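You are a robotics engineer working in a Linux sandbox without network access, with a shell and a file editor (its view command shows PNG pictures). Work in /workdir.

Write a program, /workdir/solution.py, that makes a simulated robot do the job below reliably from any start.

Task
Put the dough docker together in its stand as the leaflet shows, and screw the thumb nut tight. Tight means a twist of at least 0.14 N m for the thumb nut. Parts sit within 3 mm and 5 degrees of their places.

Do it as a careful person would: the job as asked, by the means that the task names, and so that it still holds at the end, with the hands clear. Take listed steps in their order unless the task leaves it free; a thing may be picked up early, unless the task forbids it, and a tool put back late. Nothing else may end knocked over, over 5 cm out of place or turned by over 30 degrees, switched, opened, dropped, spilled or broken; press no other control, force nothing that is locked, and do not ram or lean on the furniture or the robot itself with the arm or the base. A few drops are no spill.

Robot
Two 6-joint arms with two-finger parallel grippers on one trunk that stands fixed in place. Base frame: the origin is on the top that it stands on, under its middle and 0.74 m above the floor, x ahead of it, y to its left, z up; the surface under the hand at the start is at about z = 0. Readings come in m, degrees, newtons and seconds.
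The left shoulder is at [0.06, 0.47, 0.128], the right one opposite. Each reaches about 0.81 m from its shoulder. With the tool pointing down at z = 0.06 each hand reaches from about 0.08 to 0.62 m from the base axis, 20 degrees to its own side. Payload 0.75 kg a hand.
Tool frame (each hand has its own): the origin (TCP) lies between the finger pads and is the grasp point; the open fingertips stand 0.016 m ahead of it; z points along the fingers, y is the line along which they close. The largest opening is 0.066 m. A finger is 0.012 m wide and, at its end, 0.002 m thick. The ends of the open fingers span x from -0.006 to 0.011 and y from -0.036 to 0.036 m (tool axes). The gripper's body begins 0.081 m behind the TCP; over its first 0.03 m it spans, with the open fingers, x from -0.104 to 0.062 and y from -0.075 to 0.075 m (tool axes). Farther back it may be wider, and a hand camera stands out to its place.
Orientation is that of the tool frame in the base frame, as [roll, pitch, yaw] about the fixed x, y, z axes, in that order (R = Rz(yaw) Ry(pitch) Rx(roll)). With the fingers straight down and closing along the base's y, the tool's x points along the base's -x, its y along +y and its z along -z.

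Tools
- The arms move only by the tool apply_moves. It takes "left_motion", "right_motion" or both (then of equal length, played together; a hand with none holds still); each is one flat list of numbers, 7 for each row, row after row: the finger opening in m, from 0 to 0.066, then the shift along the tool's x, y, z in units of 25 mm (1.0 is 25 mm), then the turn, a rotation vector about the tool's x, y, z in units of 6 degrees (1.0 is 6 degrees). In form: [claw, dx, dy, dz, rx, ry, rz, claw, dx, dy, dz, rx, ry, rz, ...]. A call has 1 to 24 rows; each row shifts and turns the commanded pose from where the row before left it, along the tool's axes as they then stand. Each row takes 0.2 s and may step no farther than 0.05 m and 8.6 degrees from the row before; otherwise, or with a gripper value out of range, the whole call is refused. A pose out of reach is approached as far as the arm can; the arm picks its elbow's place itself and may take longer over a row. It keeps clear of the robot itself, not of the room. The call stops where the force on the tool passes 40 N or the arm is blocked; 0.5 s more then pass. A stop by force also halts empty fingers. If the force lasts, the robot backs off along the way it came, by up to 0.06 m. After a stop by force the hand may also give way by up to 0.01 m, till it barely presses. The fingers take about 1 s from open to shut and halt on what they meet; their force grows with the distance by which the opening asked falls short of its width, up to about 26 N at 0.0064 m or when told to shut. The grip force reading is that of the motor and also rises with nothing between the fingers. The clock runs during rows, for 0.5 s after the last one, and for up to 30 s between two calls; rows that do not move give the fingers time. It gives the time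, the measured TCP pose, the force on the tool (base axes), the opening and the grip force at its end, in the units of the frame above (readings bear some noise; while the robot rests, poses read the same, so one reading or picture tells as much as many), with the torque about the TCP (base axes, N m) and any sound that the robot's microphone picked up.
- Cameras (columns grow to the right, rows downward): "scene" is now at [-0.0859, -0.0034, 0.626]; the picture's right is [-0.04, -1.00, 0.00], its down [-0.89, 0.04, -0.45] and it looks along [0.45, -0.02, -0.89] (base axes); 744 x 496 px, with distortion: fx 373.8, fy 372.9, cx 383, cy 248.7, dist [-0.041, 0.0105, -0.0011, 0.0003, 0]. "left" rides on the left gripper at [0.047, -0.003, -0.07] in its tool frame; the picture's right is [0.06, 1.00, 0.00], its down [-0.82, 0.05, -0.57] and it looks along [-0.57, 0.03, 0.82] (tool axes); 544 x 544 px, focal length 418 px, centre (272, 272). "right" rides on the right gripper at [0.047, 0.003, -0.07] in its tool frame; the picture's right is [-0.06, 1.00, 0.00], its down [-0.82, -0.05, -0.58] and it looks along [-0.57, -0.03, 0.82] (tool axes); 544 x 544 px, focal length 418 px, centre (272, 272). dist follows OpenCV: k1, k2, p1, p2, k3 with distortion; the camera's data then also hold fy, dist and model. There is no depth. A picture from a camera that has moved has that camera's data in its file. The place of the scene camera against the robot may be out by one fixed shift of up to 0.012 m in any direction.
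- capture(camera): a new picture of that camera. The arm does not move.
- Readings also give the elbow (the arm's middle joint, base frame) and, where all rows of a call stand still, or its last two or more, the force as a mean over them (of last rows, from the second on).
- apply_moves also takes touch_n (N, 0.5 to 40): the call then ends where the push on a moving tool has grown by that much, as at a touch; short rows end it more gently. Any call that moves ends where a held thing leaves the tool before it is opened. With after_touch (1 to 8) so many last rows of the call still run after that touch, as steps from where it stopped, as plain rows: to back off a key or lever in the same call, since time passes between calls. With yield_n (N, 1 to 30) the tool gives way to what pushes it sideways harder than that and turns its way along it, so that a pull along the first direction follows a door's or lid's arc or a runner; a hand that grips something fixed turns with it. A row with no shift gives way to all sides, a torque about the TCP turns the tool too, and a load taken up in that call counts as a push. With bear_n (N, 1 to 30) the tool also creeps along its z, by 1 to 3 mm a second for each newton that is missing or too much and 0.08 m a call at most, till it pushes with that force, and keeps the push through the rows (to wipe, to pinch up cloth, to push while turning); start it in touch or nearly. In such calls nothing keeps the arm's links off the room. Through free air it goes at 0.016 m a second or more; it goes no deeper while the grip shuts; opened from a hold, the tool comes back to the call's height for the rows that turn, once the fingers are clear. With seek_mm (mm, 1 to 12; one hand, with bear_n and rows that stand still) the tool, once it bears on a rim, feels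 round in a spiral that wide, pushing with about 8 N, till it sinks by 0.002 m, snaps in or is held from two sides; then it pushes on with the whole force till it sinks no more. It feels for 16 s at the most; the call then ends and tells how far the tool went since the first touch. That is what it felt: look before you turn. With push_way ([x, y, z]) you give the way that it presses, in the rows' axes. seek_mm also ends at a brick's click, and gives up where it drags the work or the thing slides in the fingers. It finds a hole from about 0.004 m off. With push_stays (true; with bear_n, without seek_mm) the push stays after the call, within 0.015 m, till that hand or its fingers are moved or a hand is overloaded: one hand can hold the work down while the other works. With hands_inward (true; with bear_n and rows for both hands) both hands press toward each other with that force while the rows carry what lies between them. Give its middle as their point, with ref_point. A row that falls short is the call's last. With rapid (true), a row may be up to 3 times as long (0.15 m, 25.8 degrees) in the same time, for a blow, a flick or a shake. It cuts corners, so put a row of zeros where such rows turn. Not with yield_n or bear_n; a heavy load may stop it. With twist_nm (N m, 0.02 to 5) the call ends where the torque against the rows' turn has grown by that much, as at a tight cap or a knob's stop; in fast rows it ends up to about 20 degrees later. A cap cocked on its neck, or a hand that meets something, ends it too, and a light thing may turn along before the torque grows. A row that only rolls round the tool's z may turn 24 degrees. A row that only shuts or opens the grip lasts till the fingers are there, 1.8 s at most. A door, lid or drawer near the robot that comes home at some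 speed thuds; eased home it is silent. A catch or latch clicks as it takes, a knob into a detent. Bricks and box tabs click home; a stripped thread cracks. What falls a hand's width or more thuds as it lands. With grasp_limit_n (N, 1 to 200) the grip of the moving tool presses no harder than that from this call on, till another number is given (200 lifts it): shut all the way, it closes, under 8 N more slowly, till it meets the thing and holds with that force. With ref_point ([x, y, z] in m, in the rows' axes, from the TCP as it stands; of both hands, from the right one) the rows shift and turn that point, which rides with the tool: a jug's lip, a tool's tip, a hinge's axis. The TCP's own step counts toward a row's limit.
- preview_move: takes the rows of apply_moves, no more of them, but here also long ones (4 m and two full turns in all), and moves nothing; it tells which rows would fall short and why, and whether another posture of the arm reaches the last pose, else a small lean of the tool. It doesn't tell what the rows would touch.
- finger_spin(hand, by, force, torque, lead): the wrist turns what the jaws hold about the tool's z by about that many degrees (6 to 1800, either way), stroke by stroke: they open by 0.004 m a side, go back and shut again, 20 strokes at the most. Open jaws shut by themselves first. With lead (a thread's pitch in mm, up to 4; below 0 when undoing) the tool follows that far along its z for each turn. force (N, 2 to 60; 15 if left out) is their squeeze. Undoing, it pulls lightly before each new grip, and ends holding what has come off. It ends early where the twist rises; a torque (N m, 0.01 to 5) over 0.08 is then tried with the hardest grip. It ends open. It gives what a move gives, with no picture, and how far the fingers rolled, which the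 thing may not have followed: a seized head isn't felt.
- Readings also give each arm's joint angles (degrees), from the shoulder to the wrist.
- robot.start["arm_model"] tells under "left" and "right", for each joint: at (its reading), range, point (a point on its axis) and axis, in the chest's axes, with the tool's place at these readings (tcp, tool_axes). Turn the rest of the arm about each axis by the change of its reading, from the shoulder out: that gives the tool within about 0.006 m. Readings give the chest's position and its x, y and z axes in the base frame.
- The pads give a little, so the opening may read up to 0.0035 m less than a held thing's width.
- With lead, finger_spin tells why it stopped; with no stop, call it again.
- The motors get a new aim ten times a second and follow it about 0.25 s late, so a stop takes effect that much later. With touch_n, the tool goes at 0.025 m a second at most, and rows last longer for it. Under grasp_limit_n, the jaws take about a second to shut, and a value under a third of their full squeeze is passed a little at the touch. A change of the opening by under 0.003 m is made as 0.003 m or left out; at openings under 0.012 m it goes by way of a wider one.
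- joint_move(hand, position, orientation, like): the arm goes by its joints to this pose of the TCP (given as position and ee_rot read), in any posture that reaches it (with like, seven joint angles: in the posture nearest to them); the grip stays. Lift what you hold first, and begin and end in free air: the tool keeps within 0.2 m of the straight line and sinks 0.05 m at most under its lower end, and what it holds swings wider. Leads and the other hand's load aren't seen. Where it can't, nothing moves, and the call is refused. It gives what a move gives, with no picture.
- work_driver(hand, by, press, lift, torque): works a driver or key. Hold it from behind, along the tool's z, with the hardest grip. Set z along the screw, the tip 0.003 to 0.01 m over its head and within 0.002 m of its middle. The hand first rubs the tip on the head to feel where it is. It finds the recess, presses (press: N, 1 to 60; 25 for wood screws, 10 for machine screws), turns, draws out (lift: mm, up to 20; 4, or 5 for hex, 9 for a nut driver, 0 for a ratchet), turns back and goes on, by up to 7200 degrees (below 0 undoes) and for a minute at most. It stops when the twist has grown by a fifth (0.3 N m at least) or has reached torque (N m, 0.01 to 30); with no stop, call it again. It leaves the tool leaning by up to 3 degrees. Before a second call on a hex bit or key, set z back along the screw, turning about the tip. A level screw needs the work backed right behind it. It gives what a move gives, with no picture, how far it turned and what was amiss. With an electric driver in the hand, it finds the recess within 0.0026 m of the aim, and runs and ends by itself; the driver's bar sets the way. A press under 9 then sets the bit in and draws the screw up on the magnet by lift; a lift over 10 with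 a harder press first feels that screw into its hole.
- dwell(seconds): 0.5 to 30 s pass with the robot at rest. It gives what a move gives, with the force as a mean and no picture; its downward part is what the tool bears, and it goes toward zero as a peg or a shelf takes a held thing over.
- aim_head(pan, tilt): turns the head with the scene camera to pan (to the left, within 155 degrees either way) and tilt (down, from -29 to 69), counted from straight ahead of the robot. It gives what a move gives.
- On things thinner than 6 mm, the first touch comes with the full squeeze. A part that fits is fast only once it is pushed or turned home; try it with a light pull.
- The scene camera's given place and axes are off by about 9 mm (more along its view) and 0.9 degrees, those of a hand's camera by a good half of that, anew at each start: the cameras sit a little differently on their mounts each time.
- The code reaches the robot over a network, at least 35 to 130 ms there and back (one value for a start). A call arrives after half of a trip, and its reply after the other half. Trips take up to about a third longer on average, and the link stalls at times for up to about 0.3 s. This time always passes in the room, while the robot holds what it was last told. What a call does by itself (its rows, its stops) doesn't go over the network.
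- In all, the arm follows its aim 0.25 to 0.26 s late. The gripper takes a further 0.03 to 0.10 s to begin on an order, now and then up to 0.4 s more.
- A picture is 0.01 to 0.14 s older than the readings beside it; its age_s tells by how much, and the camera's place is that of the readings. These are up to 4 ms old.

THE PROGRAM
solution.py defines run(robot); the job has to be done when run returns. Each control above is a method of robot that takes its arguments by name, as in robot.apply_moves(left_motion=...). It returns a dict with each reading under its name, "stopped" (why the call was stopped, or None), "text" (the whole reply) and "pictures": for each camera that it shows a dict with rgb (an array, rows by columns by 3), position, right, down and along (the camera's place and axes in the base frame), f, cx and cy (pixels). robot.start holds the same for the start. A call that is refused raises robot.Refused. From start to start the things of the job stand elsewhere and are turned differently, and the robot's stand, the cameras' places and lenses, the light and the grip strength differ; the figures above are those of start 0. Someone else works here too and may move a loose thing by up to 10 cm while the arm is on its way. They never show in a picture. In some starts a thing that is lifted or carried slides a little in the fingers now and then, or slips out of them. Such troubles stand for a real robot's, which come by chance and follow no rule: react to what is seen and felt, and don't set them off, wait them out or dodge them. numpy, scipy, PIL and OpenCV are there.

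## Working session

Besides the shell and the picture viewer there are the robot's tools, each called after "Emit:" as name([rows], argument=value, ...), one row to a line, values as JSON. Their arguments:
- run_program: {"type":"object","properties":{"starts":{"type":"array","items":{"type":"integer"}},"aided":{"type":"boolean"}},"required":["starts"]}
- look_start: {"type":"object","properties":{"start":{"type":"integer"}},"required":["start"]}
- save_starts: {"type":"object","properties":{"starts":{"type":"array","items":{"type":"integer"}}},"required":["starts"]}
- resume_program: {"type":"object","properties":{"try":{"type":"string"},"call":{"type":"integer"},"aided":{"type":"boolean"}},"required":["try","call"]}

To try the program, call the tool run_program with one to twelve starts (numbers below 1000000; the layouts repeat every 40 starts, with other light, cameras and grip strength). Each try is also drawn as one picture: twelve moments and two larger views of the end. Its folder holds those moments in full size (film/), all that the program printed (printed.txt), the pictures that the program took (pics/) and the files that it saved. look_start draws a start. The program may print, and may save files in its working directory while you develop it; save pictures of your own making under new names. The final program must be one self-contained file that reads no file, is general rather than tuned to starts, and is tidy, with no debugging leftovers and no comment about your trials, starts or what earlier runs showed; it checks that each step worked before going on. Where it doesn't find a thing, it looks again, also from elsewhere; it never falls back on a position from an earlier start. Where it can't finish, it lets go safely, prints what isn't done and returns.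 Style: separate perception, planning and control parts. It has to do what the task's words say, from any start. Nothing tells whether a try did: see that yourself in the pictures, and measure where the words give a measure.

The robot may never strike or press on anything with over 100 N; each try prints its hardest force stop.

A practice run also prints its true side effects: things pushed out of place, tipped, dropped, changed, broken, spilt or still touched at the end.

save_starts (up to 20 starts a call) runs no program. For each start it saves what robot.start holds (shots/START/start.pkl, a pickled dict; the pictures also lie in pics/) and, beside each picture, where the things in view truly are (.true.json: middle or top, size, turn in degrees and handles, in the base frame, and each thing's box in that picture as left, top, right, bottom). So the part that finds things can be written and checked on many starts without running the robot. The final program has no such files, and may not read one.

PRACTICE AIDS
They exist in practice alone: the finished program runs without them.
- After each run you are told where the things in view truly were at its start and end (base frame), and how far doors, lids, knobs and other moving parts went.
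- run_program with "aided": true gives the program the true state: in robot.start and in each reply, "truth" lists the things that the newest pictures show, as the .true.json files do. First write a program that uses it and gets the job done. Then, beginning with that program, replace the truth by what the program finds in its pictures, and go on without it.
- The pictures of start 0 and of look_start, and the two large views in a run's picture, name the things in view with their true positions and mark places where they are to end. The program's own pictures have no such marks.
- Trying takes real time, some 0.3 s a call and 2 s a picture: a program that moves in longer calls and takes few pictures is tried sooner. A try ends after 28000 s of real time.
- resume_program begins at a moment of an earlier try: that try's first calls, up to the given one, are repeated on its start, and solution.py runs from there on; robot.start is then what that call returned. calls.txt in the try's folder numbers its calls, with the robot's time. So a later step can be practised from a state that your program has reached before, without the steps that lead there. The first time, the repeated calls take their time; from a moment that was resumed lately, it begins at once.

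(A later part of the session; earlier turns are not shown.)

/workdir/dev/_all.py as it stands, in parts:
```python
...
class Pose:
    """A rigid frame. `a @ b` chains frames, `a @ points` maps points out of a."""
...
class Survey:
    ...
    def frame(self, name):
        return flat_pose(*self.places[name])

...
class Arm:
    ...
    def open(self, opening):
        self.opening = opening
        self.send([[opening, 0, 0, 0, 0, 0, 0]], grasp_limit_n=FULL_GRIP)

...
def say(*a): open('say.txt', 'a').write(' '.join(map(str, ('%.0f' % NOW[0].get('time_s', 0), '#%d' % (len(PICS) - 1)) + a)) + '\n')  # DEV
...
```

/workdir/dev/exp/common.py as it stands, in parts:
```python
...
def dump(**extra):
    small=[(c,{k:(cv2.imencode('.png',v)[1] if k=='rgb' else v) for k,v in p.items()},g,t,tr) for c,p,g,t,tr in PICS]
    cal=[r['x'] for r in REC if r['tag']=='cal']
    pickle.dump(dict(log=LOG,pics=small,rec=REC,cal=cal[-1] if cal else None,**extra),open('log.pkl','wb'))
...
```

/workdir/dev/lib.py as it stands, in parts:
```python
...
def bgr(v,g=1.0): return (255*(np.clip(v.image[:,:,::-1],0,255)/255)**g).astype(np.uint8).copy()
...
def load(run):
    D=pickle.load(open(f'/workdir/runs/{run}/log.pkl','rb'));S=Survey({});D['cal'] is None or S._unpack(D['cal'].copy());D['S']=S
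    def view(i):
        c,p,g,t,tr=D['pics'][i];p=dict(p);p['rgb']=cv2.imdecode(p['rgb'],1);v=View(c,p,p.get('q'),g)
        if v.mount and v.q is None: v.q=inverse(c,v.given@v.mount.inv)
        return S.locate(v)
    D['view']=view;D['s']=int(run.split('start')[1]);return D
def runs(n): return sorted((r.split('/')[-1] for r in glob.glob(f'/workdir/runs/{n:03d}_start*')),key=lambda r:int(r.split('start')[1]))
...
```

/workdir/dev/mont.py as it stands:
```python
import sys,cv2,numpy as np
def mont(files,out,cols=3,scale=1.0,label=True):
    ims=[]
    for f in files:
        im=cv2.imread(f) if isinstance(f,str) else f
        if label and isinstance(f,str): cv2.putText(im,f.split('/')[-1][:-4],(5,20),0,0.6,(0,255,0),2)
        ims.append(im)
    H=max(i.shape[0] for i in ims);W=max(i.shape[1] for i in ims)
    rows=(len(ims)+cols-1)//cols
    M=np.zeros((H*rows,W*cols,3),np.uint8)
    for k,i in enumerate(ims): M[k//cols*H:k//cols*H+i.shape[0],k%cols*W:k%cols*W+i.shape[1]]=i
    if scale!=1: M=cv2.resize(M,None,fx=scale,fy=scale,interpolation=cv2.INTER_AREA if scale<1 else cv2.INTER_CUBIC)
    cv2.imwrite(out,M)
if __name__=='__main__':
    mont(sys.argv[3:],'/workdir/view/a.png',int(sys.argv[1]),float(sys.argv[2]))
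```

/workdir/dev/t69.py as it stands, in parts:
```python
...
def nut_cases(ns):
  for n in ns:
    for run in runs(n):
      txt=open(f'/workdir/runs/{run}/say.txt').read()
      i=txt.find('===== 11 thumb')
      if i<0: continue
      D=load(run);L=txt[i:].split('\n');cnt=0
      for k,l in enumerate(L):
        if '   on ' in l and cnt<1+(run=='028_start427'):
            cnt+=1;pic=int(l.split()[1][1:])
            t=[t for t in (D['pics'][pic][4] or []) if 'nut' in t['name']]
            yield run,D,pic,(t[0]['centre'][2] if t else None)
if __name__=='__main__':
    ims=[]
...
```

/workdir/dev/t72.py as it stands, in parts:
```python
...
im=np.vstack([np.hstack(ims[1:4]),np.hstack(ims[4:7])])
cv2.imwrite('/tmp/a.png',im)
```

```bash
cd /workdir/dev; cat > t73.py <<'EOF'
import glob,re,sys
sq=lambda s:re.sub(r'\s+',' ',s).replace('[ ','[').replace(' ]',']')
for f in sorted(glob.glob('/workdir/runs/0[23][0-9]_*/say.txt')):
    L=open(f).read().split('\n');kind=None;tips=[];prev=None
    for k,l in enumerate(L):
        if '=====' in l: kind='nut' if 'thumb' in l else 'o'
        if 'at axle' in l: tips=[];q=sq(l.split('at axle')[1]).split(']')[0]
        if '  tip ' in l and kind=='nut': tips.append(sq(l.split('tip')[1]))
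        if kind=='nut' and '   on ' in l:
            nxt=[m for m in L[k+1:k+14] if ' stack ' in m or '   on ' in m or 'SETBACK' in m][:1]
            lean=L[k-1].split('lean')[1][:5] if 'lean' in L[k-1] else ''
            print(f.split('/')[-2].replace('start',''),lean,q,''.join(tips),'|',sq(l.split(' on ')[1])[:60],'|',sq(' '.join(nxt[0].split()[2:]))[:36] if nxt else '')
EOF
python3 t73.py | cut -c1-200 | tail -75
```

```text
028_412  25.9  [69. 5. 94. 12. 56. 156.  [-0.6 -0.3 0.] 45.7 | [-1.4 1.2 0.9] | stack [1. 1. 0.8] s0.20 sight 31
028_415  24.6  [69. 21. 71. 18. 75. 128.  [0.9 -0. 0.] 22.3 | [-0.4 0.9 -2.8] | stack [0.1 -0.5 0.5] s0.74 sight 23
028_416  40.1  [73. 4. 103. 27. 38. 145.  [-1.3 1.5 0.] 36.7 | [0.5 0.4 -2.8] | stack [0.3 -0.5 1.4] s0.73 sight 23
028_417  24.7  [69. 22. 69. 21. 75. 117.  [0.9 0.8 0.] 24.3 | [-1.4 0.5 -4.] | stack [1. -0.4 0.] s0.72 sight 22
028_420  23.2  [73. 9. 88. 3. 58. 166.  [-0.3 1.4 0.] 34.2 | [0.1 0.2 -4.7] | stack [-0.1 -2.1 -1.7] s0.82 sight 3
028_421  24.9  [70. 18. 76. 23. 69. 128.  [0.3 -0.3 0.] 24.4 | [0.4 0.5 -1.5] | stack [1. -0.7 1.] s0.71 sight 24
028_422  24.2  [69. 7. 91. 6. 61. 163.  [-1.5 1.7 0.] 25.8 | [0.5 0.9 -4.] | stack [0.5 -1. -1.3] s0.78 sight 31
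028_427  25.7  [67. 4. 95. 11. 57. 159.  [0.8 -0.2 0.] 43.7 | [-0.8 0.3 -1.1] | stack [-4. -1. -2.5] s0.16 sight 31
028_427  24.0  [69. 5. 94. 8. 60. 152.  [1.6 -0.7 0.] 45.1 | [0. -0.6 -2.4] | stack [-0.6 2.2 0.] s0.72 sight 31
031_412  29.5  [68. 4. 97. 18. 53. 147.  [-0.3 0.1 0.] 49.3 | [0.1 -0.3 -1.4] | stack [-0.8 -2.3 0.9] s0.76 sight 31
031_414  25.8  [70. 17. 77. 10. 64. 151.  [0.1 -0.6 0.] 35.5 | [0. -0.3 -0.4] | stack [0.3 -2. 1.6] s0.73 sight 32
031_417  24.3  [69. 22. 69. 19. 73. 123.  [1.7 -0.4 0.] 23.1 | [-1.3 0.5 -2.8] | stack [0.7 -0.3 0.6] s0.72 sight 22
031_419  24.0  [71. 23. 67. 18. 78. 117.  [-2.1 1.4 0.] 32.1 | [-0.2 0.7 -3.4] | stack [0.7 -0.5 0.4] s0.73 sight 23
031_423  25.4  [68. 26. 63. 19. 80. 112.  [-0.1 0.9 0.] 35.6 | [-0.2 1.3 -4.6] | stack [-0.6 0.8 0.3] s0.73 sight 22
031_429  25.5  [70. 19. 75. 19. 71. 127.  [0.4 -0. 0.] 31.9 | [-0.3 0.4 -1.4] | stack [-0.4 -0.1 1.7] s0.74 sight 24
031_432  44.3  [70. 5. 100. 33. 42. 136.  [-0.4 0.9 0.] 33.8 | [-1.1 0.3 -0.8] | 
031_433  25.0  [70. 8. 91. 8. 60. 154.  [0.3 0. 0.] 25.5 | [0.6 1.2 -2.9] | stack [0. -1.2 -0.2] s0.81 sight 31
031_434  22.1  [70. 23. 68. 16. 77. 123.  [0.2 1.3 0.] 27.2 | [-0.4 0.7 -5.9] | stack [0.2 -0.8 -1.1] s0.74 sight 24
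031_436  37.2  [68. 0. 105. 19. 43. 145.  [-0.8 1.6 0.] 37.0 | [1.1 0.2 -3.2] | stack [1.5 -2. -1.3] s0.80 sight 32
031_437  28.9  [72. 23. 69. 12. 61. 156.  [1.1 -0.9 0.] 29.6 | [-2.8 1.2 1.6] | 
031_439  25.5  [70. 7. 92. 11. 56. 159.  [0. -0.2 0.] 29.6 | [0.5 1. -2.] | stack [1. -2.1 0.1] s0.82 sight 31
032_445  27.6  [65. 3. 98. 17. 54. 152.  [-0.2 0.9 0.] 46.8 [-0.5 1. 0.] 42.6 | [2.6 1.6 0.4] [([0.219, 0.011, 0.164], 7), ([0.217, -0.074,  | on [0.1 0. -2.5] [([0.216, 0.01, 0.1
032_445  27.9  [65. 3. 98. 17. 54. 152.  [-0.2 0.9 0.] 46.8 [-0.5 1. 0.] 42.6 | [0.1 0. -2.5] [([0.216, 0.01, 0.161], 1), ([0.216, -0.074, 0 | on [0.3 -0.3 -2.6] [([0.216, 0.01, 0
032_445  27.7  [65. 3. 98. 17. 54. 152.  [-0.2 0.9 0.] 46.8 [-0.5 1. 0.] 42.6 | [0.3 -0.3 -2.6] [([0.216, 0.01, 0.161], 0), ([0.217, -0.075, | stack [1.1 0.3 0.8] s0.33 sight 31
032_446  31.7  [73. 12. 86. 21. 59. 143.  [0.2 1. 0.] 35.6 [0.3 1.2 0.] 32.5 | [-0.2 6.1 -1.6] [([0.167, 0.065, 0.162], 16), ([0.167, -0.02 | on [-1.3 0.3 0.6] [([0.166, 0.06, 0.
032_446  45.7  [73. 12. 86. 21. 59. 143.  [0.2 1. 0.] 35.6 [0.3 1.2 0.] 32.5 | [-1.3 0.3 0.6] [([0.166, 0.06, 0.163], 13), ([0.167, -0.025, | on [-0.4 1.1 -1.] [([0.167, 0.06, 0.
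032_446  47.4  [73. 12. 86. 21. 59. 143.  [0.2 1. 0.] 35.6 [0.3 1.2 0.] 32.5 | [-0.4 1.1 -1.] [([0.167, 0.06, 0.161], 0), ([0.167, -0.024,  | stack [2.1 0.9 0.4] s0.38 sight 31
032_452  24.5  [68. 6. 93. 12. 59. 155.  [-0.2 0.7 0.] 40.7 [-0.2 0.4 0.] 28.9 | [1.9 0.8 -1.1] [([0.219, 0.012, 0.161], 1), ([0.218, -0.073, | on [-1.3 -0.2 -1.1] [([0.216, 0.01, 
032_452  24.4  [68. 6. 93. 12. 59. 155.  [-0.2 0.7 0.] 40.7 [-0.2 0.4 0.] 28.9 | [-1.3 -0.2 -1.1] [([0.216, 0.01, 0.161], 0), ([0.217, -0.075 | on [-0.1 -0. -0.4] [([0.217, 0.011, 
032_452  24.5  [68. 6. 93. 12. 59. 155.  [-0.2 0.7 0.] 40.7 [-0.2 0.4 0.] 28.9 | [-0.1 -0. -0.4] [([0.217, 0.011, 0.161], 1), ([0.217, -0.074 | stack [2. 2.3 0.7] s0.51 sight 33
032_455  24.1  [69. 21. 71. 18. 74. 128.  [0.7 0.7 0.] 23.1 [0.8 0.4 0.] 9.4 | [0.4 1.1 -4.1] [([0.167, 0.06, 0.161], 0), ([0.167, -0.025,  | on [-1.4 1.5 -3.8] [([0.165, 0.06, 0
032_455  24.1  [69. 21. 71. 18. 74. 128.  [0.7 0.7 0.] 23.1 [0.8 0.4 0.] 9.4 | [-1.4 1.5 -3.8] [([0.165, 0.06, 0.161], 1), ([0.166, -0.025, | on [3.3 -0.8 -1.2] [([0.168, 0.059, 
032_455  24.4  [69. 21. 71. 18. 74. 128.  [0.7 0.7 0.] 23.1 [0.8 0.4 0.] 9.4 | [3.3 -0.8 -1.2] [([0.168, 0.059, 0.164], 3), ([0.167, -0.024 | on [-0.9 1.2 -3.8] [([0.163, 0.06, 0
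032_455  24.4  [69. 21. 71. 18. 74. 128.  [0.7 0.7 0.] 23.1 [0.8 0.4 0.] 9.4 | [-0.9 1.2 -3.8] [([0.163, 0.06, 0.161], 2), ([0.166, -0.024, | stack [1.8 -2. -3.] s0.31 sight 31
032_456  39.5  [74. 6. 99. 21. 40. 156.  [-0.7 1.8 0.] 27.2 [-0.6 2.1 0.] 33.7 | [2.7 3.1 -1.4] [([0.17, 0.064, 0.161], 2), ([0.168, -0.022,  | on [-2.1 -1. -2.6] [([0.167, 0.062, 
032_456  35.8  [74. 6. 99. 21. 40. 156.  [-0.7 1.8 0.] 27.2 [-0.6 2.1 0.] 33.7 | [-2.1 -1. -2.6] [([0.167, 0.062, 0.161], 2), ([0.167, -0.023 | on [-0.4 0.7 -2.7] [([0.166, 0.061, 
032_456  37.0  [74. 6. 99. 21. 40. 156.  [-0.7 1.8 0.] 27.2 [-0.6 2.1 0.] 33.7 | [-0.4 0.7 -2.7] [([0.166, 0.061, 0.161], 0), ([0.167, -0.024 | stack [2.1 1.7 -0.3] s0.37 sight 32
032_460  24.8  [71. 7. 92. 4. 56. 164.  [0.3 1.5 0.] 27.5 [-0.1 1.7 0.] 25.1 | [-0.6 -2.1 -2.] [([0.217, 0.007, 0.163], 4), ([0.217, -0.074 | on [0.2 -0. -4.4] [([0.217, 0.01, 0.
032_460  25.6  [71. 7. 92. 4. 56. 164.  [0.3 1.5 0.] 27.5 [-0.1 1.7 0.] 25.1 | [0.2 -0. -4.4] [([0.217, 0.01, 0.161], 0), ([0.217, -0.075,  | on [-0.2 -0.2 -4.] [([0.217, 0.011, 
032_460  26.6  [71. 7. 92. 4. 56. 164.  [0.3 1.5 0.] 27.5 [-0.1 1.7 0.] 25.1 | [-0.2 -0.2 -4.] [([0.217, 0.011, 0.161], 0), ([0.217, -0.074 | stack [4. 2.3 -2.7] s0.30 sight 30
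032_461  23.8  [70. 19. 73. 21. 72. 129.  [0.8 0.1 0.] 35.4 [0.3 0.6 0.] 33.8 | [0.7 0.1 -3.3] [([0.167, 0.061, 0.161], 0), ([0.167, -0.024, | on [-0.6 1.2 -3.2] [([0.165, 0.061, 
032_461  23.5  [70. 19. 73. 21. 72. 129.  [0.8 0.1 0.] 35.4 [0.3 0.6 0.] 33.8 | [-0.6 1.2 -3.2] [([0.165, 0.061, 0.161], 1), ([0.166, -0.024 | on [-1.6 -0.4 -2.6] [([0.166, 0.059,
032_461  23.8  [70. 19. 73. 21. 72. 129.  [0.8 0.1 0.] 35.4 [0.3 0.6 0.] 33.8 | [-1.6 -0.4 -2.6] [([0.166, 0.059, 0.161], 4), ([0.167, -0.02 | on [-1.5 0. -3.1] [([0.166, 0.06, 0.
032_461  23.8  [70. 19. 73. 21. 72. 129.  [0.8 0.1 0.] 35.4 [0.3 0.6 0.] 33.8 | [-1.5 0. -3.1] [([0.166, 0.06, 0.161], 0), ([0.167, -0.024,  | on [-1.2 -0.2 -3.2] [([0.166, 0.06, 
032_461  24.2  [70. 19. 73. 21. 72. 129.  [0.8 0.1 0.] 35.4 [0.3 0.6 0.] 33.8 | [-1.2 -0.2 -3.2] [([0.166, 0.06, 0.161], 0), ([0.166, -0.025 | stack [4. 1.5 -2.4] s0.27 sight 32
032_462  24.8  [65. 8. 90. 11. 62. 153.  [-0.9 1.9 0.] 24.0 [-0.2 1.7 0.] 21.2 | [-3.1 2.1 -2.3] [([0.215, 0.011, 0.163], 0), ([0.217, -0.074 | on [1.5 1. -4.9] [([0.219, 0.011, 0.
032_462  25.3  [65. 8. 90. 11. 62. 153.  [-0.9 1.9 0.] 24.0 [-0.2 1.7 0.] 21.2 | [1.5 1. -4.9] [([0.219, 0.011, 0.161], 1), ([0.218, -0.074,  | on [-0.4 -0.3 -3.9] [([0.217, 0.011,
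032_462  25.7  [65. 8. 90. 11. 62. 153.  [-0.9 1.9 0.] 24.0 [-0.2 1.7 0.] 21.2 | [-0.4 -0.3 -3.9] [([0.217, 0.011, 0.161], 0), ([0.217, -0.07 | stack [1.4 -0.9 -2.] s0.49 sight 33
032_467  24.9  [66. 7. 90. 15. 62. 147.  [1. 0.7 0.] 32.0 [1.2 0.5 0.] 36.9 | [0.7 -1.2 -0.6] [([0.218, 0.008, 0.163], 4), ([0.217, -0.073 | on [0.3 0.2 -3.1] [([0.218, 0.01, 0.
032_467  25.1  [66. 7. 90. 15. 62. 147.  [1. 0.7 0.] 32.0 [1.2 0.5 0.] 36.9 | [0.3 0.2 -3.1] [([0.218, 0.01, 0.161], 0), ([0.217, -0.075,  | on [-1.9 0.7 -3.] [([0.217, 0.01, 0.
032_467  25.8  [66. 7. 90. 15. 62. 147.  [1. 0.7 0.] 32.0 [1.2 0.5 0.] 36.9 | [-1.9 0.7 -3.] [([0.217, 0.01, 0.161], 0), ([0.217, -0.074,  | on [-0.2 0.5 -2.9] [([0.216, 0.01, 0
032_467  26.5  [66. 7. 90. 15. 62. 147.  [1. 0.7 0.] 32.0 [1.2 0.5 0.] 36.9 | [-0.2 0.5 -2.9] [([0.216, 0.01, 0.161], 0), ([0.217, -0.075, | stack [0.5 0.7 0.5] s0.33 sight 32
032_472  39.2  [72. 7. 96. 25. 46. 143.  [-0.4 1.4 0.] 40.1 [-0.1 1.5 0.] 29.8 | [1.2 0.1 -0.3] [([0.167, 0.06, 0.161], 0), ([0.167, -0.024,  | on [0.2 0.5 -0.4] [([0.166, 0.061, 0
032_472  39.6  [72. 7. 96. 25. 46. 143.  [-0.4 1.4 0.] 40.1 [-0.1 1.5 0.] 29.8 | [0.2 0.5 -0.4] [([0.166, 0.061, 0.161], 0), ([0.167, -0.024, | on [0. 0.3 -0.1] [([0.167, 0.061, 0.
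032_472  37.8  [72. 7. 96. 25. 46. 143.  [-0.4 1.4 0.] 40.1 [-0.1 1.5 0.] 29.8 | [0. 0.3 -0.1] [([0.167, 0.061, 0.161], 0), ([0.167, -0.024,  | stack [0.6 0.2 0.5] s0.35 sight 32
032_473  23.2  [73. 8. 90. 3. 58. 169.  [1.1 0.4 0.] 16.5 [0.7 0.1 0.] 29.2 | [0.9 0.3 -2.9] [([0.217, 0.01, 0.161], 0), ([0.217, -0.074,  | on [0.2 1.8 -2.4] [([0.217, 0.011, 0
032_473  23.8  [73. 8. 90. 3. 58. 169.  [1.1 0.4 0.] 16.5 [0.7 0.1 0.] 29.2 | [0.2 1.8 -2.4] [([0.217, 0.011, 0.161], 1), ([0.217, -0.074, | on [1. -0.2 -2.4] [([0.217, 0.01, 0.
032_473  24.5  [73. 8. 90. 3. 58. 169.  [1.1 0.4 0.] 16.5 [0.7 0.1 0.] 29.2 | [1. -0.2 -2.4] [([0.217, 0.01, 0.161], 1), ([0.217, -0.075,  | stack [2.6 -3.8 -3.1] s0.25 sight 31
032_473  23.9  [68. 8. 90. 10. 62. 146.  [0.3 -0.1 0.] 27.2 | [-0.5 -0.2 -2.6] [([0.217, 0.01, 0.161], 0), ([0.217, -0.075 | stack [-1. 1.1 1.5] s0.27 sight 32
032_477  24.6  [73. 27. 61. 7. 70. 164.  [1. -1.2 0.] 29.7 [0.8 -1. 0.] 27.3 | [-2.3 -0.9 0.9] [([0.213, 0.109, 0.161], 2), ([0.216, 0.025, | on [0.3 -0.5 1.2] [([0.216, 0.111, 0
032_477  25.2  [73. 27. 61. 7. 70. 164.  [1. -1.2 0.] 29.7 [0.8 -1. 0.] 27.3 | [0.3 -0.5 1.2] [([0.216, 0.111, 0.161], 0), ([0.217, 0.026,  | on [0.4 0.2 1.2] [([0.217, 0.11, 0.1
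032_477  26.0  [73. 27. 61. 7. 70. 164.  [1. -1.2 0.] 29.7 [0.8 -1. 0.] 27.3 | [0.4 0.2 1.2] [([0.217, 0.11, 0.161], 0), ([0.217, 0.026, 0. | SETBACK the right arm finds no way
033_800  44.1  [66. 7. 97. 33. 41. 137.  [-0.9 -0.5 0.] 20.5 | [-0.2 0.4 1.] tilt 1.7 [] | stack [1.2 -0.8 3.2] s0.68 sight 23
033_802  25.9  [68. 21. 73. 21. 71. 117.  [1.7 1.1 0.] 26.2 | [-0.4 -0.1 -3.6] tilt 1.5 [] | stack [0.6 -0.3 -0.3] s0.74 sight 23
033_803  23.5  [73. 16. 79. 5. 63. 162.  [-0.5 0.3 0.] 40.6 | [-0. 0.1 -2.3] tilt 0.8 [] | stack [0.1 -1.8 0.] s0.78 sight 32
033_804  24.7  [73. 16. 79. 19. 67. 136.  [0.3 -0.8 0.] 38.3 | [-0.6 0.4 0.5] tilt 1.3 [] | stack [0.6 -0.7 2.8] s0.71 sight 24
033_807  29.1  [68. 20. 75. 23. 69. 117.  [-0.6 1. 0.] 23.3 | [-0.7 -0.3 -2.5] tilt 1.4 [] | stack [0.5 -0.5 0.9] s0.71 sight 24
033_808  25.0  [66. 7. 92. 14. 60. 152.  [-1.2 2. 0.] 34.6 | [1. -0.3 -2.9] tilt 1.8 [] | stack [0.8 -2.2 -0.1] s0.83 sight 31
033_810  25.8  [70. 19. 74. 22. 71. 123.  [0.4 0.8 0.] 26.4 | [1. 0.5 -3.6] tilt 0.9 [] | stack [0.3 -0.3 0.5] s0.74 sight 24
033_811  24.6  [72. 15. 79. 17. 67. 144.  [-1.2 0.7 0.] 30.6 | [1.1 0.8 -2.8] tilt 1.1 [] | on [-0.4 -0. -2.7] tilt 0.2 []
033_811  24.7  [72. 15. 79. 17. 67. 144.  [-1.2 0.7 0.] 30.6 | [-0.4 -0. -2.7] tilt 0.2 [] | stack [0.5 -3.2 -1.] s0.75 sight 31
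033_813  45.7  [73. 4. 103. 34. 37. 124.  [-1.4 3.4 0.] 30.6 [0.5 2.5 0.] 12.0 | [0.3 0. -2.7] tilt 2.1 [] | stack [-0. -4.9 -0.] s0.28 sight 23
033_815  24.7  [73. 17. 78. 16. 68. 135.  [0.5 0.9 0.] 36.4 | [-0.6 -0.4 -1.9] tilt 2.4 [] | stack [1.2 -0.8 1.] s0.67 sight 23
033_832  38.5  [72. 7. 96. 26. 46. 142.  [-0.6 1.3 0.] 20.3 | [0.5 1.3 -0.4] tilt 3.8 [] | on [0.8 0. 0.] tilt 0.4 []
033_832  38.5  [72. 7. 96. 26. 46. 142.  [-0.6 1.3 0.] 20.3 | [0.8 0. 0.] tilt 0.4 [] | stack [-0.3 -0.2 2.2] s0.77 sight 23
```

```bash
cd /workdir/dev; cat src/40_views.py; sed -n '/^class Bench/,/^def /p' src/*.py | head -110; sed -n '/^def viewpoints/,/^def /p' src/*.py; grep -n "def standing_out" -A14 src/50_parts.py
```

```text
# =============================================================================
# Perception: pictures and edges
# =============================================================================

class View:
    """One picture as an ideal pinhole camera would have taken it; of a hand's, with its posture and opening."""

    def __init__(self, camera, picture, q=None, gap=MAX_GAP):
        self.camera, self.q, self.gap = camera, q, gap
        self.f, self.centre = picture["f"], np.array([picture["cx"], picture["cy"]])
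        rgb = np.ascontiguousarray(picture["rgb"])
        if "dist" in picture:
            lens = np.array([[self.f, 0, picture["cx"]], [0, picture.get("fy", self.f), picture["cy"]], [0, 0, 1]])
            ideal = lens.copy()
            ideal[1, 1] = self.f
            rgb = cv2.undistort(rgb, lens, np.asarray(picture["dist"], float), None, ideal)
        self.image = cv2.GaussianBlur(rgb.astype(np.float32), (0, 0), 0.7)
        u, _, vt = np.linalg.svd(np.array([picture["right"], picture["down"], picture["along"]], float).T)
        self.given = self.pose = Pose(picture["position"], u @ vt)
        self.mount = CAMERA_MOUNT.get(camera)

    @property
    def tool(self):
        return self.pose @ self.mount.inv

    def pixels(self, in_camera):
        return self.centre + self.f * in_camera[..., :2] / np.maximum(in_camera[..., 2:], 1e-3)

    def project(self, points):
        return self.pixels(self.pose.inv @ points)

    def on_level(self, px, z):
        """Where the rays through pixels meet a level plane."""
        px = np.asarray(px, float)
        rays = np.concatenate([(px - self.centre) / self.f, np.ones(px.shape[:-1] + (1,))], -1) @ self.pose.R.T
        return self.pose.p + rays * (z - self.pose.p[2]) / np.minimum(rays[..., 2:], -1e-3)

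    def in_frame(self, px, margin=3):
        return np.all((px > margin) & (px < np.array(self.image.shape[1::-1]) - 1 - margin), axis=-1)

    def sees(self, px, margin=3):
        """Which pixels lie in the frame and clear of the hand's own fingers."""
        clear = self.in_frame(px, margin)
        for side in (-1, 1) if self.mount else ():
            corners = self.pixels(self.mount.inv @ finger_corners(side, self.gap))
            behind = True
            for a, b in zip(corners, corners[1:]):
                along = unit(b - a)
                behind = behind & (side * ((px - a) @ (along[1], -along[0])) > -margin)
            clear = clear & ~behind
        return clear


def finger_corners(side, gap):
    return (FINGER_OUTLINE + (0, gap / 2, 0)) * (1, side, 1)


def sample(image, px):
    """Bilinear samples of an image at an array of pixel positions."""
    flat = px.reshape(-1, 2).astype(np.float32)
    rows = np.resize(flat, (len(flat) // 1024 + 1, 1024, 2)) if len(flat) else np.zeros((1, 1, 2), np.float32)
    values = cv2.remap(image, rows, None, cv2.INTER_LINEAR, borderMode=cv2.BORDER_REPLICATE)
    return values.reshape((-1,) + image.shape[2:])[:len(flat)].reshape(px.shape[:-1] + image.shape[2:])


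def edge_normals(view, placed, points, tangents):
    """Pixels of outline points and the picture's normals to the right of their tangents."""
    px = view.pixels(placed @ points)
    along = unit(view.pixels(placed @ (points + tangents * 1e-5)) - px)
    return px, np.stack([-along[..., 1], along[..., 0]], -1)


def find_edges(image, px, normals, reach):
    """The steepest step near each pixel along its normal, and how steep it is.

    In a one-channel image only falling steps count, in a colour image any.
    """
    steps = np.arange(-reach - 1, reach + 1.01, 0.5)
    profile = sample(image, px[:, None] + normals[:, None] * steps[:, None])
    fall = profile[:, :-2] - profile[:, 2:]
    fall = np.linalg.norm(fall, axis=2) if fall.ndim == 3 else fall
    steps = steps[1:-1]
    best = 1 + np.argmax((fall * (1 - 0.5 * (steps / (reach + 1)) ** 2))[:, 1:-1], axis=1)
    before, peak, after = (fall[np.arange(len(px)), best + k] for k in (-1, 0, 1))
    shift = np.clip(0.5 * (before - after) / np.minimum(before - 2 * peak + after, -1e-6), -1, 1)
    return px + normals * (steps[best] + 0.5 * shift)[:, None], peak


def polyline(corners, spacing):
    """Points and tangents along straight edges, keeping off their ends."""
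    points, tangents = [], []
    for a, b in corners:
        count = max(4, int(np.linalg.norm(b - a) / spacing))
        points.append(a + (np.arange(1, count + 1) / (count + 1))[:, None] * (b - a))
        tangents.append(np.tile(unit(b - a), (count, 1)))
    return np.vstack(points), np.vstack(tangents)


class Bench:
    """What is known of the bench: the fixtures, the parts on the axle and those still lying about."""

    def __init__(self, survey):
        self.survey = survey
        self.mounted = []
        self.loose = []
        self.cloth = np.zeros((0, 3))
        self.false_spots, self.troublesome = [], []

    @property
    def stand(self):
        return self.survey.frame("stand")

    @property
    def stack_top(self):
        return SHOULDER_HEIGHT + sum(kind.height for kind in self.mounted)

    def seat(self, kind):
        """Where the next part comes to lie on the axle."""
        return self.stand @ Pose((*AXLE_TIP[:2], self.stack_top + kind.height / 2))

    def upright_solids(self):
        return standing_solids(self.survey) + axle_solids(self.survey, self.mounted)

    def solids(self, without=None, padding=0.003):
        """All that a hand has to keep off, but for any loose part at one point."""
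        parts = [part_solid(part, padding) for part in self.loose
                 if without is None or np.linalg.norm((part.pose.p - without)[:2]) > part.kind.radius + 0.008]
        cloth = [cylinder(Pose(point * (1, 1, 0)), 0.018, 0, 0.02) for point in self.cloth]
        return ground_solids(self.survey) + self.upright_solids() + parts + cloth

    def candidates(self, view, spots):
        """Those spots of a view that can be loose parts, the likeliest first."""
        upright, boards = Obstacles(self.upright_solids()), Obstacles(ground_solids(self.survey)[:2])
        likely = []
        for spot in spots:
            point = spot.pose.p
            hidden = upright.distances(np.linspace(point, view.pose.p, 120)).min() < 0.003
            known = any(kind is spot.kind and np.linalg.norm(point - other) < 0.015 for kind, other in self.false_spots)
            support = spot.support * (0.4 if boards.distances(point[None])[0] > 0.035 else 1)
            if support > LEAST_SPOT[spot.kind] and point[0] > -0.09 and abs(point[1]) < 0.5 and not hidden and not known:
                likely.append(Part(spot.kind, spot.pose, support))
        return sorted(likely, key=lambda spot: -spot.support)

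    def update(self, view):
        """Take in a new picture of the scene camera."""
        self.survey.track(view)
        plan = Plan(view)
        spots = self.candidates(view, plan.parts())
        self.loose = [spot for kind in KINDS for spot in [s for s in spots if s.kind is kind][:self.still_needed(kind)]]
        self.cloth = np.array([point for point in plan.cloth_points() if abs(point[1]) < 0.46]).reshape(-1, 3)

    def still_needed(self, kind):
        return LEAFLET_ORDER.count(kind) - self.mounted.count(kind)

    def easiest(self, kind):
        """The loose part of a kind to go for next, or None."""
        def burden(spot):
            failures = sum(np.linalg.norm((spot.pose.p - point)[:2]) < 0.02 for point in self.troublesome)
            return failures - min(spot.support, 0.2) * 4 - spot.pose.p[0]

        return min((spot for spot in self.loose if spot.kind is kind), key=burden, default=None)

    def neighbour(self, spot):
        """The loose part that is likeliest to be in the way of a hand reaching for another, or None."""
        def distance(other):
            return np.linalg.norm(other.pose.p - spot.pose.p - 0.05 * EX)

        return min((other for other in self.loose if other is not spot and distance(other) < 0.1), key=distance, default=None)


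PINCH = np.array([0.0035, 0.0, 0.0125])              # the point between the pads that meets a part's axis
# Leans of the fingers against a part's axis, the best first, with which it is held firmly and can be threaded.
THREADING_LEANS = {kind: np.array([15, 9, 21, 3] if kind is WHEEL else [24, 30, 18, 36, 41]) * DEG for kind in KINDS}
ALL_LEANS = np.array(sorted(range(-177, 180, 3), key=lambda lean: abs(lean - 20))) * DEG
SLANTS = np.array([0, -3.5, 3.5, -7, 7]) * DEG
STEEPEST_TOOL = -0.38                                # the least downward share of the fingers' direction


class Visit:
    """A tight tool pose and the pose in free air from which a straight line leads to it."""

    def __init__(self, tool, free):
        self.tool, self.free = tool, free

    def resembles(self, other):
        step = self.tool.inv @ other.tool
        return np.linalg.norm(step.p) < 0.006 and np.linalg.norm(rotvec(step.R)) < 9 * DEG


def open_for(kind):
def viewpoints(pilot, point, start, distance, earlier=()):
    """Postures with a clear sight of a point, from above and unlike some earlier lines of sight."""
    options = []
    for turn, lean, stretch in itertools.product(range(0, 360, 20), (-10, 5, 20, 32, 44), (1, 1.25, 1.6)):
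        pose = facing(pilot.model, tool_attitude(turn * DEG, lean * DEG), point, distance * stretch)
        q, sight = pilot.model.motors(pose), pose @ pilot.model.mount.p - point
        if q is not None:
            likeness = max((max(0.0, 38 * DEG - angle_between(sight, other)) for other in earlier), default=0.0)
            options.append((awkwardness(q, start) + angle_between(sight, EZ) + 4 * likeness + stretch, q, sight))
    for _, q, sight in sorted(options, key=lambda option: option[0]):
        line = point + np.linspace(0.035, np.linalg.norm(sight), 12)[:, None] * unit(sight)
        if pilot.clearance(q) > TRAVEL_MARGIN + 0.006 and pilot.obstacles.distances(line).min() > 0.012:
            yield q


def survey_postures(pilot, targets, start, count):
5:def standing_out(kind, image):
6-    """A one-channel image in which a kind of part is brighter than the boards and the table."""
7-    red, green, blue = np.moveaxis(image, -1, 0)
8-    low, high = np.minimum(np.minimum(red, green), blue), np.maximum(np.maximum(red, green), blue)
9-    if kind is WHEEL:
10-        return 1.4 * low - high
11-    if kind is BUSH:
12-        return 0.8 * low - 1.1 * high
13-    if kind is RING:
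14-        return red - 1.4 * green + 0.1 * blue
15-    return red - 1.3 * green - 0.25 * blue
16-
17-
18-def colour_fit(kind, image, brightness):
19-    """From 0 to 1, how well each pixel's colour suits a kind of part."""
```

```bash
cd /workdir/dev; cat > t74.py <<'EOF'
from lib import *
import re,copy
from multiprocessing import Pool
def job(run):
    try: D=load(run)
    except Exception: return []
    L=open(f'/workdir/runs/{run}/say.txt').read().split('\n');out=[];kind=None;n=0
    for k,l in enumerate(L):
        if '=====' in l: kind='nut' if '11 thumb' in l else 'o'
        if kind=='nut' and '   on ' in l:
            pic=int(l.split()[1][1:])
            h=[r for r in D['rec'] if r['tag']=='held' and r['pic']==pic]
            tp=[r for r in D['rec'] if r['tag']=='tip' and r['pic']<pic]
            if not h or not tp: continue
            nxt=[m for m in L[k+1:k+14] if ' stack ' in m or '   on ' in m or 'SETBACK' in m][:1]
            v=D['view'](pic);tr=[t for t in (D['pics'][pic][4] or []) if 'nut' in t['name']]
            lv=D['view'](tp[-1]['pic'])
            out.append(dict(run=run,pic=pic,view=v,look=lv,held=Pose(*h[-1]['pose']),tip=tp[-1]['tip'],on=l.split(' on ')[1][:30],nxt=' '.join(nxt[0].split()[2:])[:36] if nxt else '',truth=tr and tr[0]['centre'],stand=D['S'].frame('stand')))
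    return out
if __name__=='__main__':
    R=[r for n in range(22,34) if n!=32 for r in runs(n)]
    with Pool(4) as p: O=[o for oo in p.map(job,R) for o in oo]
    pickle.dump(O,open('/tmp/nuton.pkl','wb'));print(len(O))
    ims=[]
    for o in O[-48:]:
        im=bgr(o['view'])[70:360,127:417].copy();cv2.putText(im,o['run'][1:3]+' '+o['run'][9:]+' '+o['nxt'][-16:],(2,14),0,0.5,(0,0,255),1);ims.append(cv2.resize(im,(220,220)))
    while len(ims)%8: ims.append(0*ims[0])
    cv2.imwrite('/tmp/a.png',np.vstack([np.hstack(ims[i:i+8]) for i in range(0,len(ims),8)]))
EOF
time python3 t74.py; nproc
```

```text
60
2
real	0m5.879s
user	0m4.135s
sys	0m4.810s
```

View /tmp/a.png

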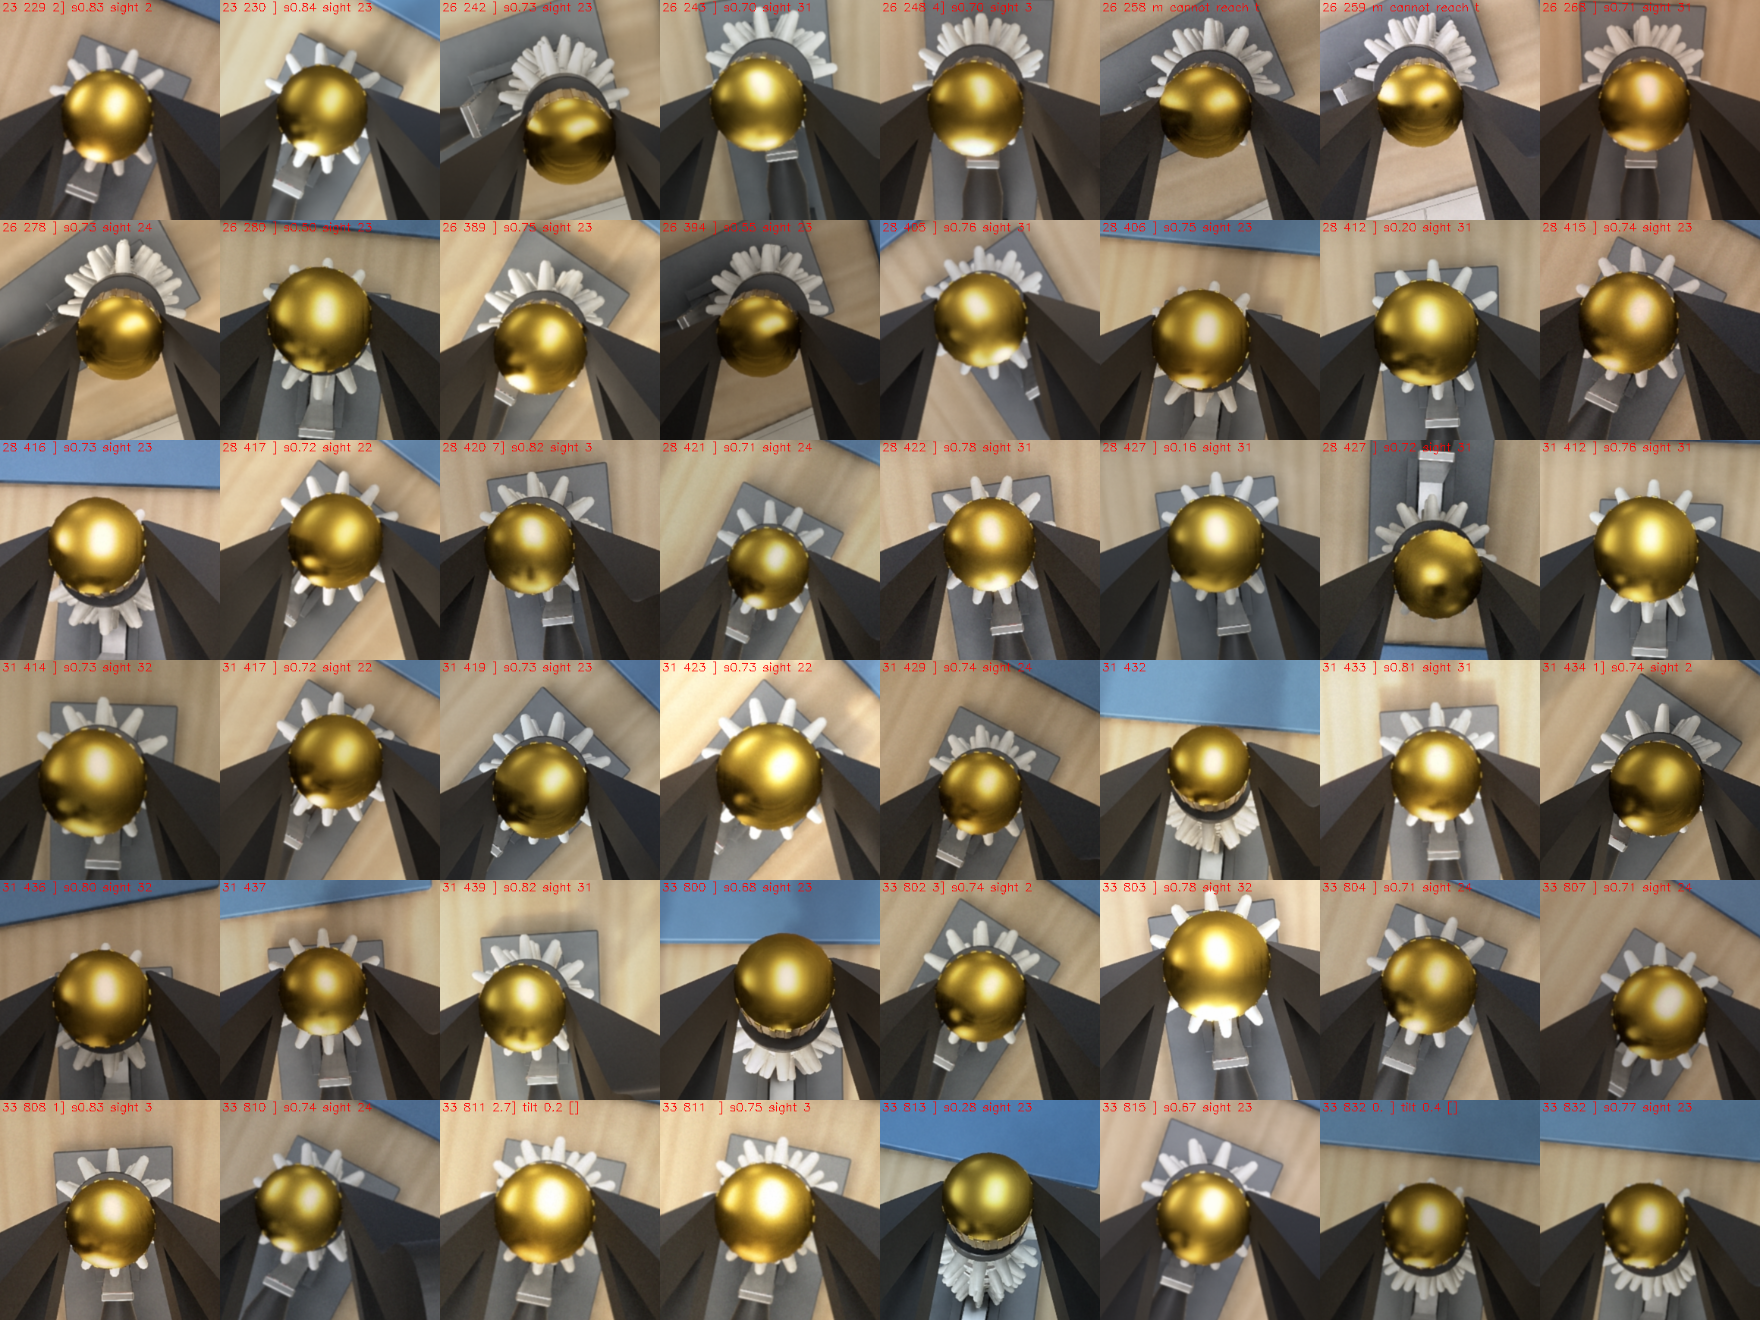

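```bash
cd /workdir/dev; cat > t75.py <<'EOF'
from lib import *
O=pickle.load(open('/tmp/nuton.pkl','rb'))
for o in O:
    if o['truth'] and abs(o['truth'][2]-0.161)>0.0005 or 's0.2' in o['nxt'] or 's0.1' in o['nxt']: print(o['run'],o['on'],o['truth'],o['nxt'])
print(len(O),sum(bool(o['truth']) for o in O))
EOF
python3 t75.py; cat exp/e9.py; grep -hE "^[0-9]+ #" ../runs/032_start455/say.txt | awk '/at axle/{f=1} f' | head -50 | cut -c1-170; ls -la --time-style=full-iso ../runs/032_*/say.txt | awk '{print $7}' | sort | sed -n '1p;$p'; ls -ld --time-style=full-iso ../runs/031_* | awk '{print $7}' | sort | tail -1
```

```text
023_start213 [-1.6  0.6 -1.9] [0.167, 0.058, 0.164] stack [-1.5 0.3 0.7] s0.80 sight 23
023_start226 [-0.2  1.3  2.4] [0.168, 0.06, 0.166] on [ 0.8 0.9 -3.9]
023_start226 [ 0.8  0.9 -3.9] [0.169, 0.059, 0.163] stack [ 1.5 -4.3 0.2] s0.40 sight 23
026_start243 [-0.4  0.4 -0.1] [0.216, 0.06, 0.163] stack [-4. -1.3 0.7] s0.70 sight 31
026_start259 [ 1.1  3.6 -2.3] [0.169, 0.064, 0.163] SETBACK the right arm cannot reach t
026_start394 [ 0.2 -1.8 -3. ] [0.167, 0.057, 0.163] stack [ 1.1 -4. -0.3] s0.55 sight 23
028_start412 [-1.4  1.2  0.9] [0.215, 0.011, 0.163] stack [1. 1. 0.8] s0.20 sight 31
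028_start427 [-0.8  0.3 -1.1] [0.215, 0.01, 0.163] stack [-4. -1. -2.5] s0.16 sight 31
033_start813 [ 0.3  0.  -2.7] tilt 2.1 [] [] stack [-0. -4.9 -0. ] s0.28 sight 23
60 47
def _run(robot):
    job=Job(robot);job.set_up()
    rng=np.random.default_rng(int(abs(robot.start['left_position'][0])*1e4+abs(robot.start['right_position'][1])*1e7))
    lower=job.lower;calls=[0];bad=rng.random()<0.67
    def biased(arm,level,tip):
        calls[0]+=1
        if calls[0]==1 and bad:
            level=level.shifted(heading(rng.uniform(0,6.28))*0.003);say('BIAS')
            job.hover(arm,level)
        off=lower(arm,level,tip)
        if calls[0]<3: off=off+np.array([0.01,0,0]);say('FORCED')
        return off
    job.lower=biased
    job.mount(NUT)
    job.attempt(job.park)
131 #23 at axle [ 69.  21.  71.  18.  74. 128.] [array([14., -3., 50.]), array([ 11., -17.,  48.])]
132 #24   held p[ 2.7 -0.  13.6] lean 23.6 roll -0.1 s0.79 gap 24.8
132 #24   tip [0.7 0.7 0. ] 23.1
135 #25   held p[ 2.7 -0.1 13.6] lean 23.8 roll 0.2 s0.84 gap 24.8
135 #25   tip [0.8 0.4 0. ] 9.4
138 #25   settle [-0.7  0.3 -1.1  0.3  0.3  0.1]
139 #25   settle [-0.7  0.2 -1.2  0.3  0.3  0. ]
139 #25   settle [ 1.4  0.5 -1.7  0.4 -0.2 -0.1]
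140 #25   settle [-0.   0.2  1.3  0.1 -0.1 -0.2]
142 #25   settle [-1.  -1.   0.8  0.  -0.9 -0. ]
143 #25   settle [ 0.5 -0.6  0.6 -0.  -1.2 -0.5]
143 #25   settle [ 0.1  1.8  1.3  0.6 -1.2 -0.5]
144 #25   settle [ 1.3  0.4  2.1  0.8 -0.4 -0.1]
144 #25   hover [ 1.3  0.4 -0.9]
145 #25   down [ 0.6 -0.1  1.8] [-0.8, -3.5, -2.5]
146 #25   down [-0.5 -1.1  4.2] [2.8, 9.3, 8.2]
147 #25   down [-0.2 -1.2  4.1] [1.8, 4.5, 2.5]
148 #25   down [ 0.1 -1.   4.1] [-1.9, -4.7, 3.2]
149 #26   held p[ 2.7 -0.1 13.5] lean 24.1 roll 1.2 s0.83 gap 24.8
149 #26   on [ 0.4  1.1 -4.1] [([0.167, 0.06, 0.161], 0), ([0.167, -0.025, 0.084], 0)]
149 #26 FORCED
151 #26   settle [-1.8  0.5  2.7 -0.4 -1.7 -0.8]
152 #26   settle [-1.8  0.5  2.6 -0.4 -1.7 -0.8]
153 #26   settle [-1.   0.2  2.3 -0.5 -2.  -0.8]
154 #26   settle [-0.9  0.2  2.2 -0.5 -2.  -0.8]
154 #26   hover [-0.9  0.2 -0.8]
155 #26   down [ 1.3 -1.6  0.8] [0.2, -5.3, 9.2]
156 #26   down [ 2.1 -0.9  0.8] [3.1, 8.7, 11.3]
157 #27   held p[ 2.7 -0.2 13.4] lean 24.1 roll 1.9 s0.82 gap 24.8
157 #27   on [-1.4  1.5 -3.8] [([0.165, 0.06, 0.161], 1), ([0.166, -0.025, 0.084], 1)]
157 #27 FORCED
159 #27   settle [ 2.4 -0.2  3.8  0.2 -0.3  0. ]
160 #27   settle [ 1.6 -0.4  3.1  0.1 -0.1  0.1]
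161 #27   settle [ 1.2 -0.4  2.6 -0.1 -0.2  0.1]
161 #27   settle [-3.3  0.7  1.3 -0.2  0.6 -0.1]
161 #27   hover [-3.3  0.7 -1.7]
162 #27   down [ 0.  -1.4 -1.8] [4.1, 7.9, 11.4]
163 #27   down [-0.3 -0.8 -1.8] [4.4, 8.0, 11.3]
164 #28   held p[ 2.7 -0.2 13.5] lean 24.4 roll 2.5 s0.83 gap 24.8
164 #28   on [ 3.3 -0.8 -1.2] [([0.168, 0.059, 0.164], 3), ([0.167, -0.024, 0.084], 1)]
167 #28   settle [-0.6  0.5  0.6 -1.9 -0.7  0.2]
168 #28   settle [ 0.1  0.5  1.6 -1.4  0.1  0.1]
168 #28   hover [ 0.1  0.5 -1.4]
168 #28   down [ 1.  -1.1  3.3] [-0.9, 0.2, 3.4]
169 #28   down [ 2.3 -1.5  3.3] [0.3, 2.4, 4.2]
170 #28   down [ 4.4 -1.4  3.3] [-0.7, 1.3, 2.6]
171 #29   held p[ 2.6 -0.1 13.8] lean 24.4 roll 3.3 s0.77 gap 24.8
171 #29   on [-0.9  1.2 -3.8] [([0.163, 0.06, 0.161], 2), ([0.166, -0.024, 0.084], 2)]
182 #30 stack [ 1.8 -2.  -3. ] s0.31 sight 31
185 #31 stack [ 3.8  1.4 -3.9] s0.28 sight 31
22:11:13.158694143
22:26:36.826263551
21:42:48.349689441
```

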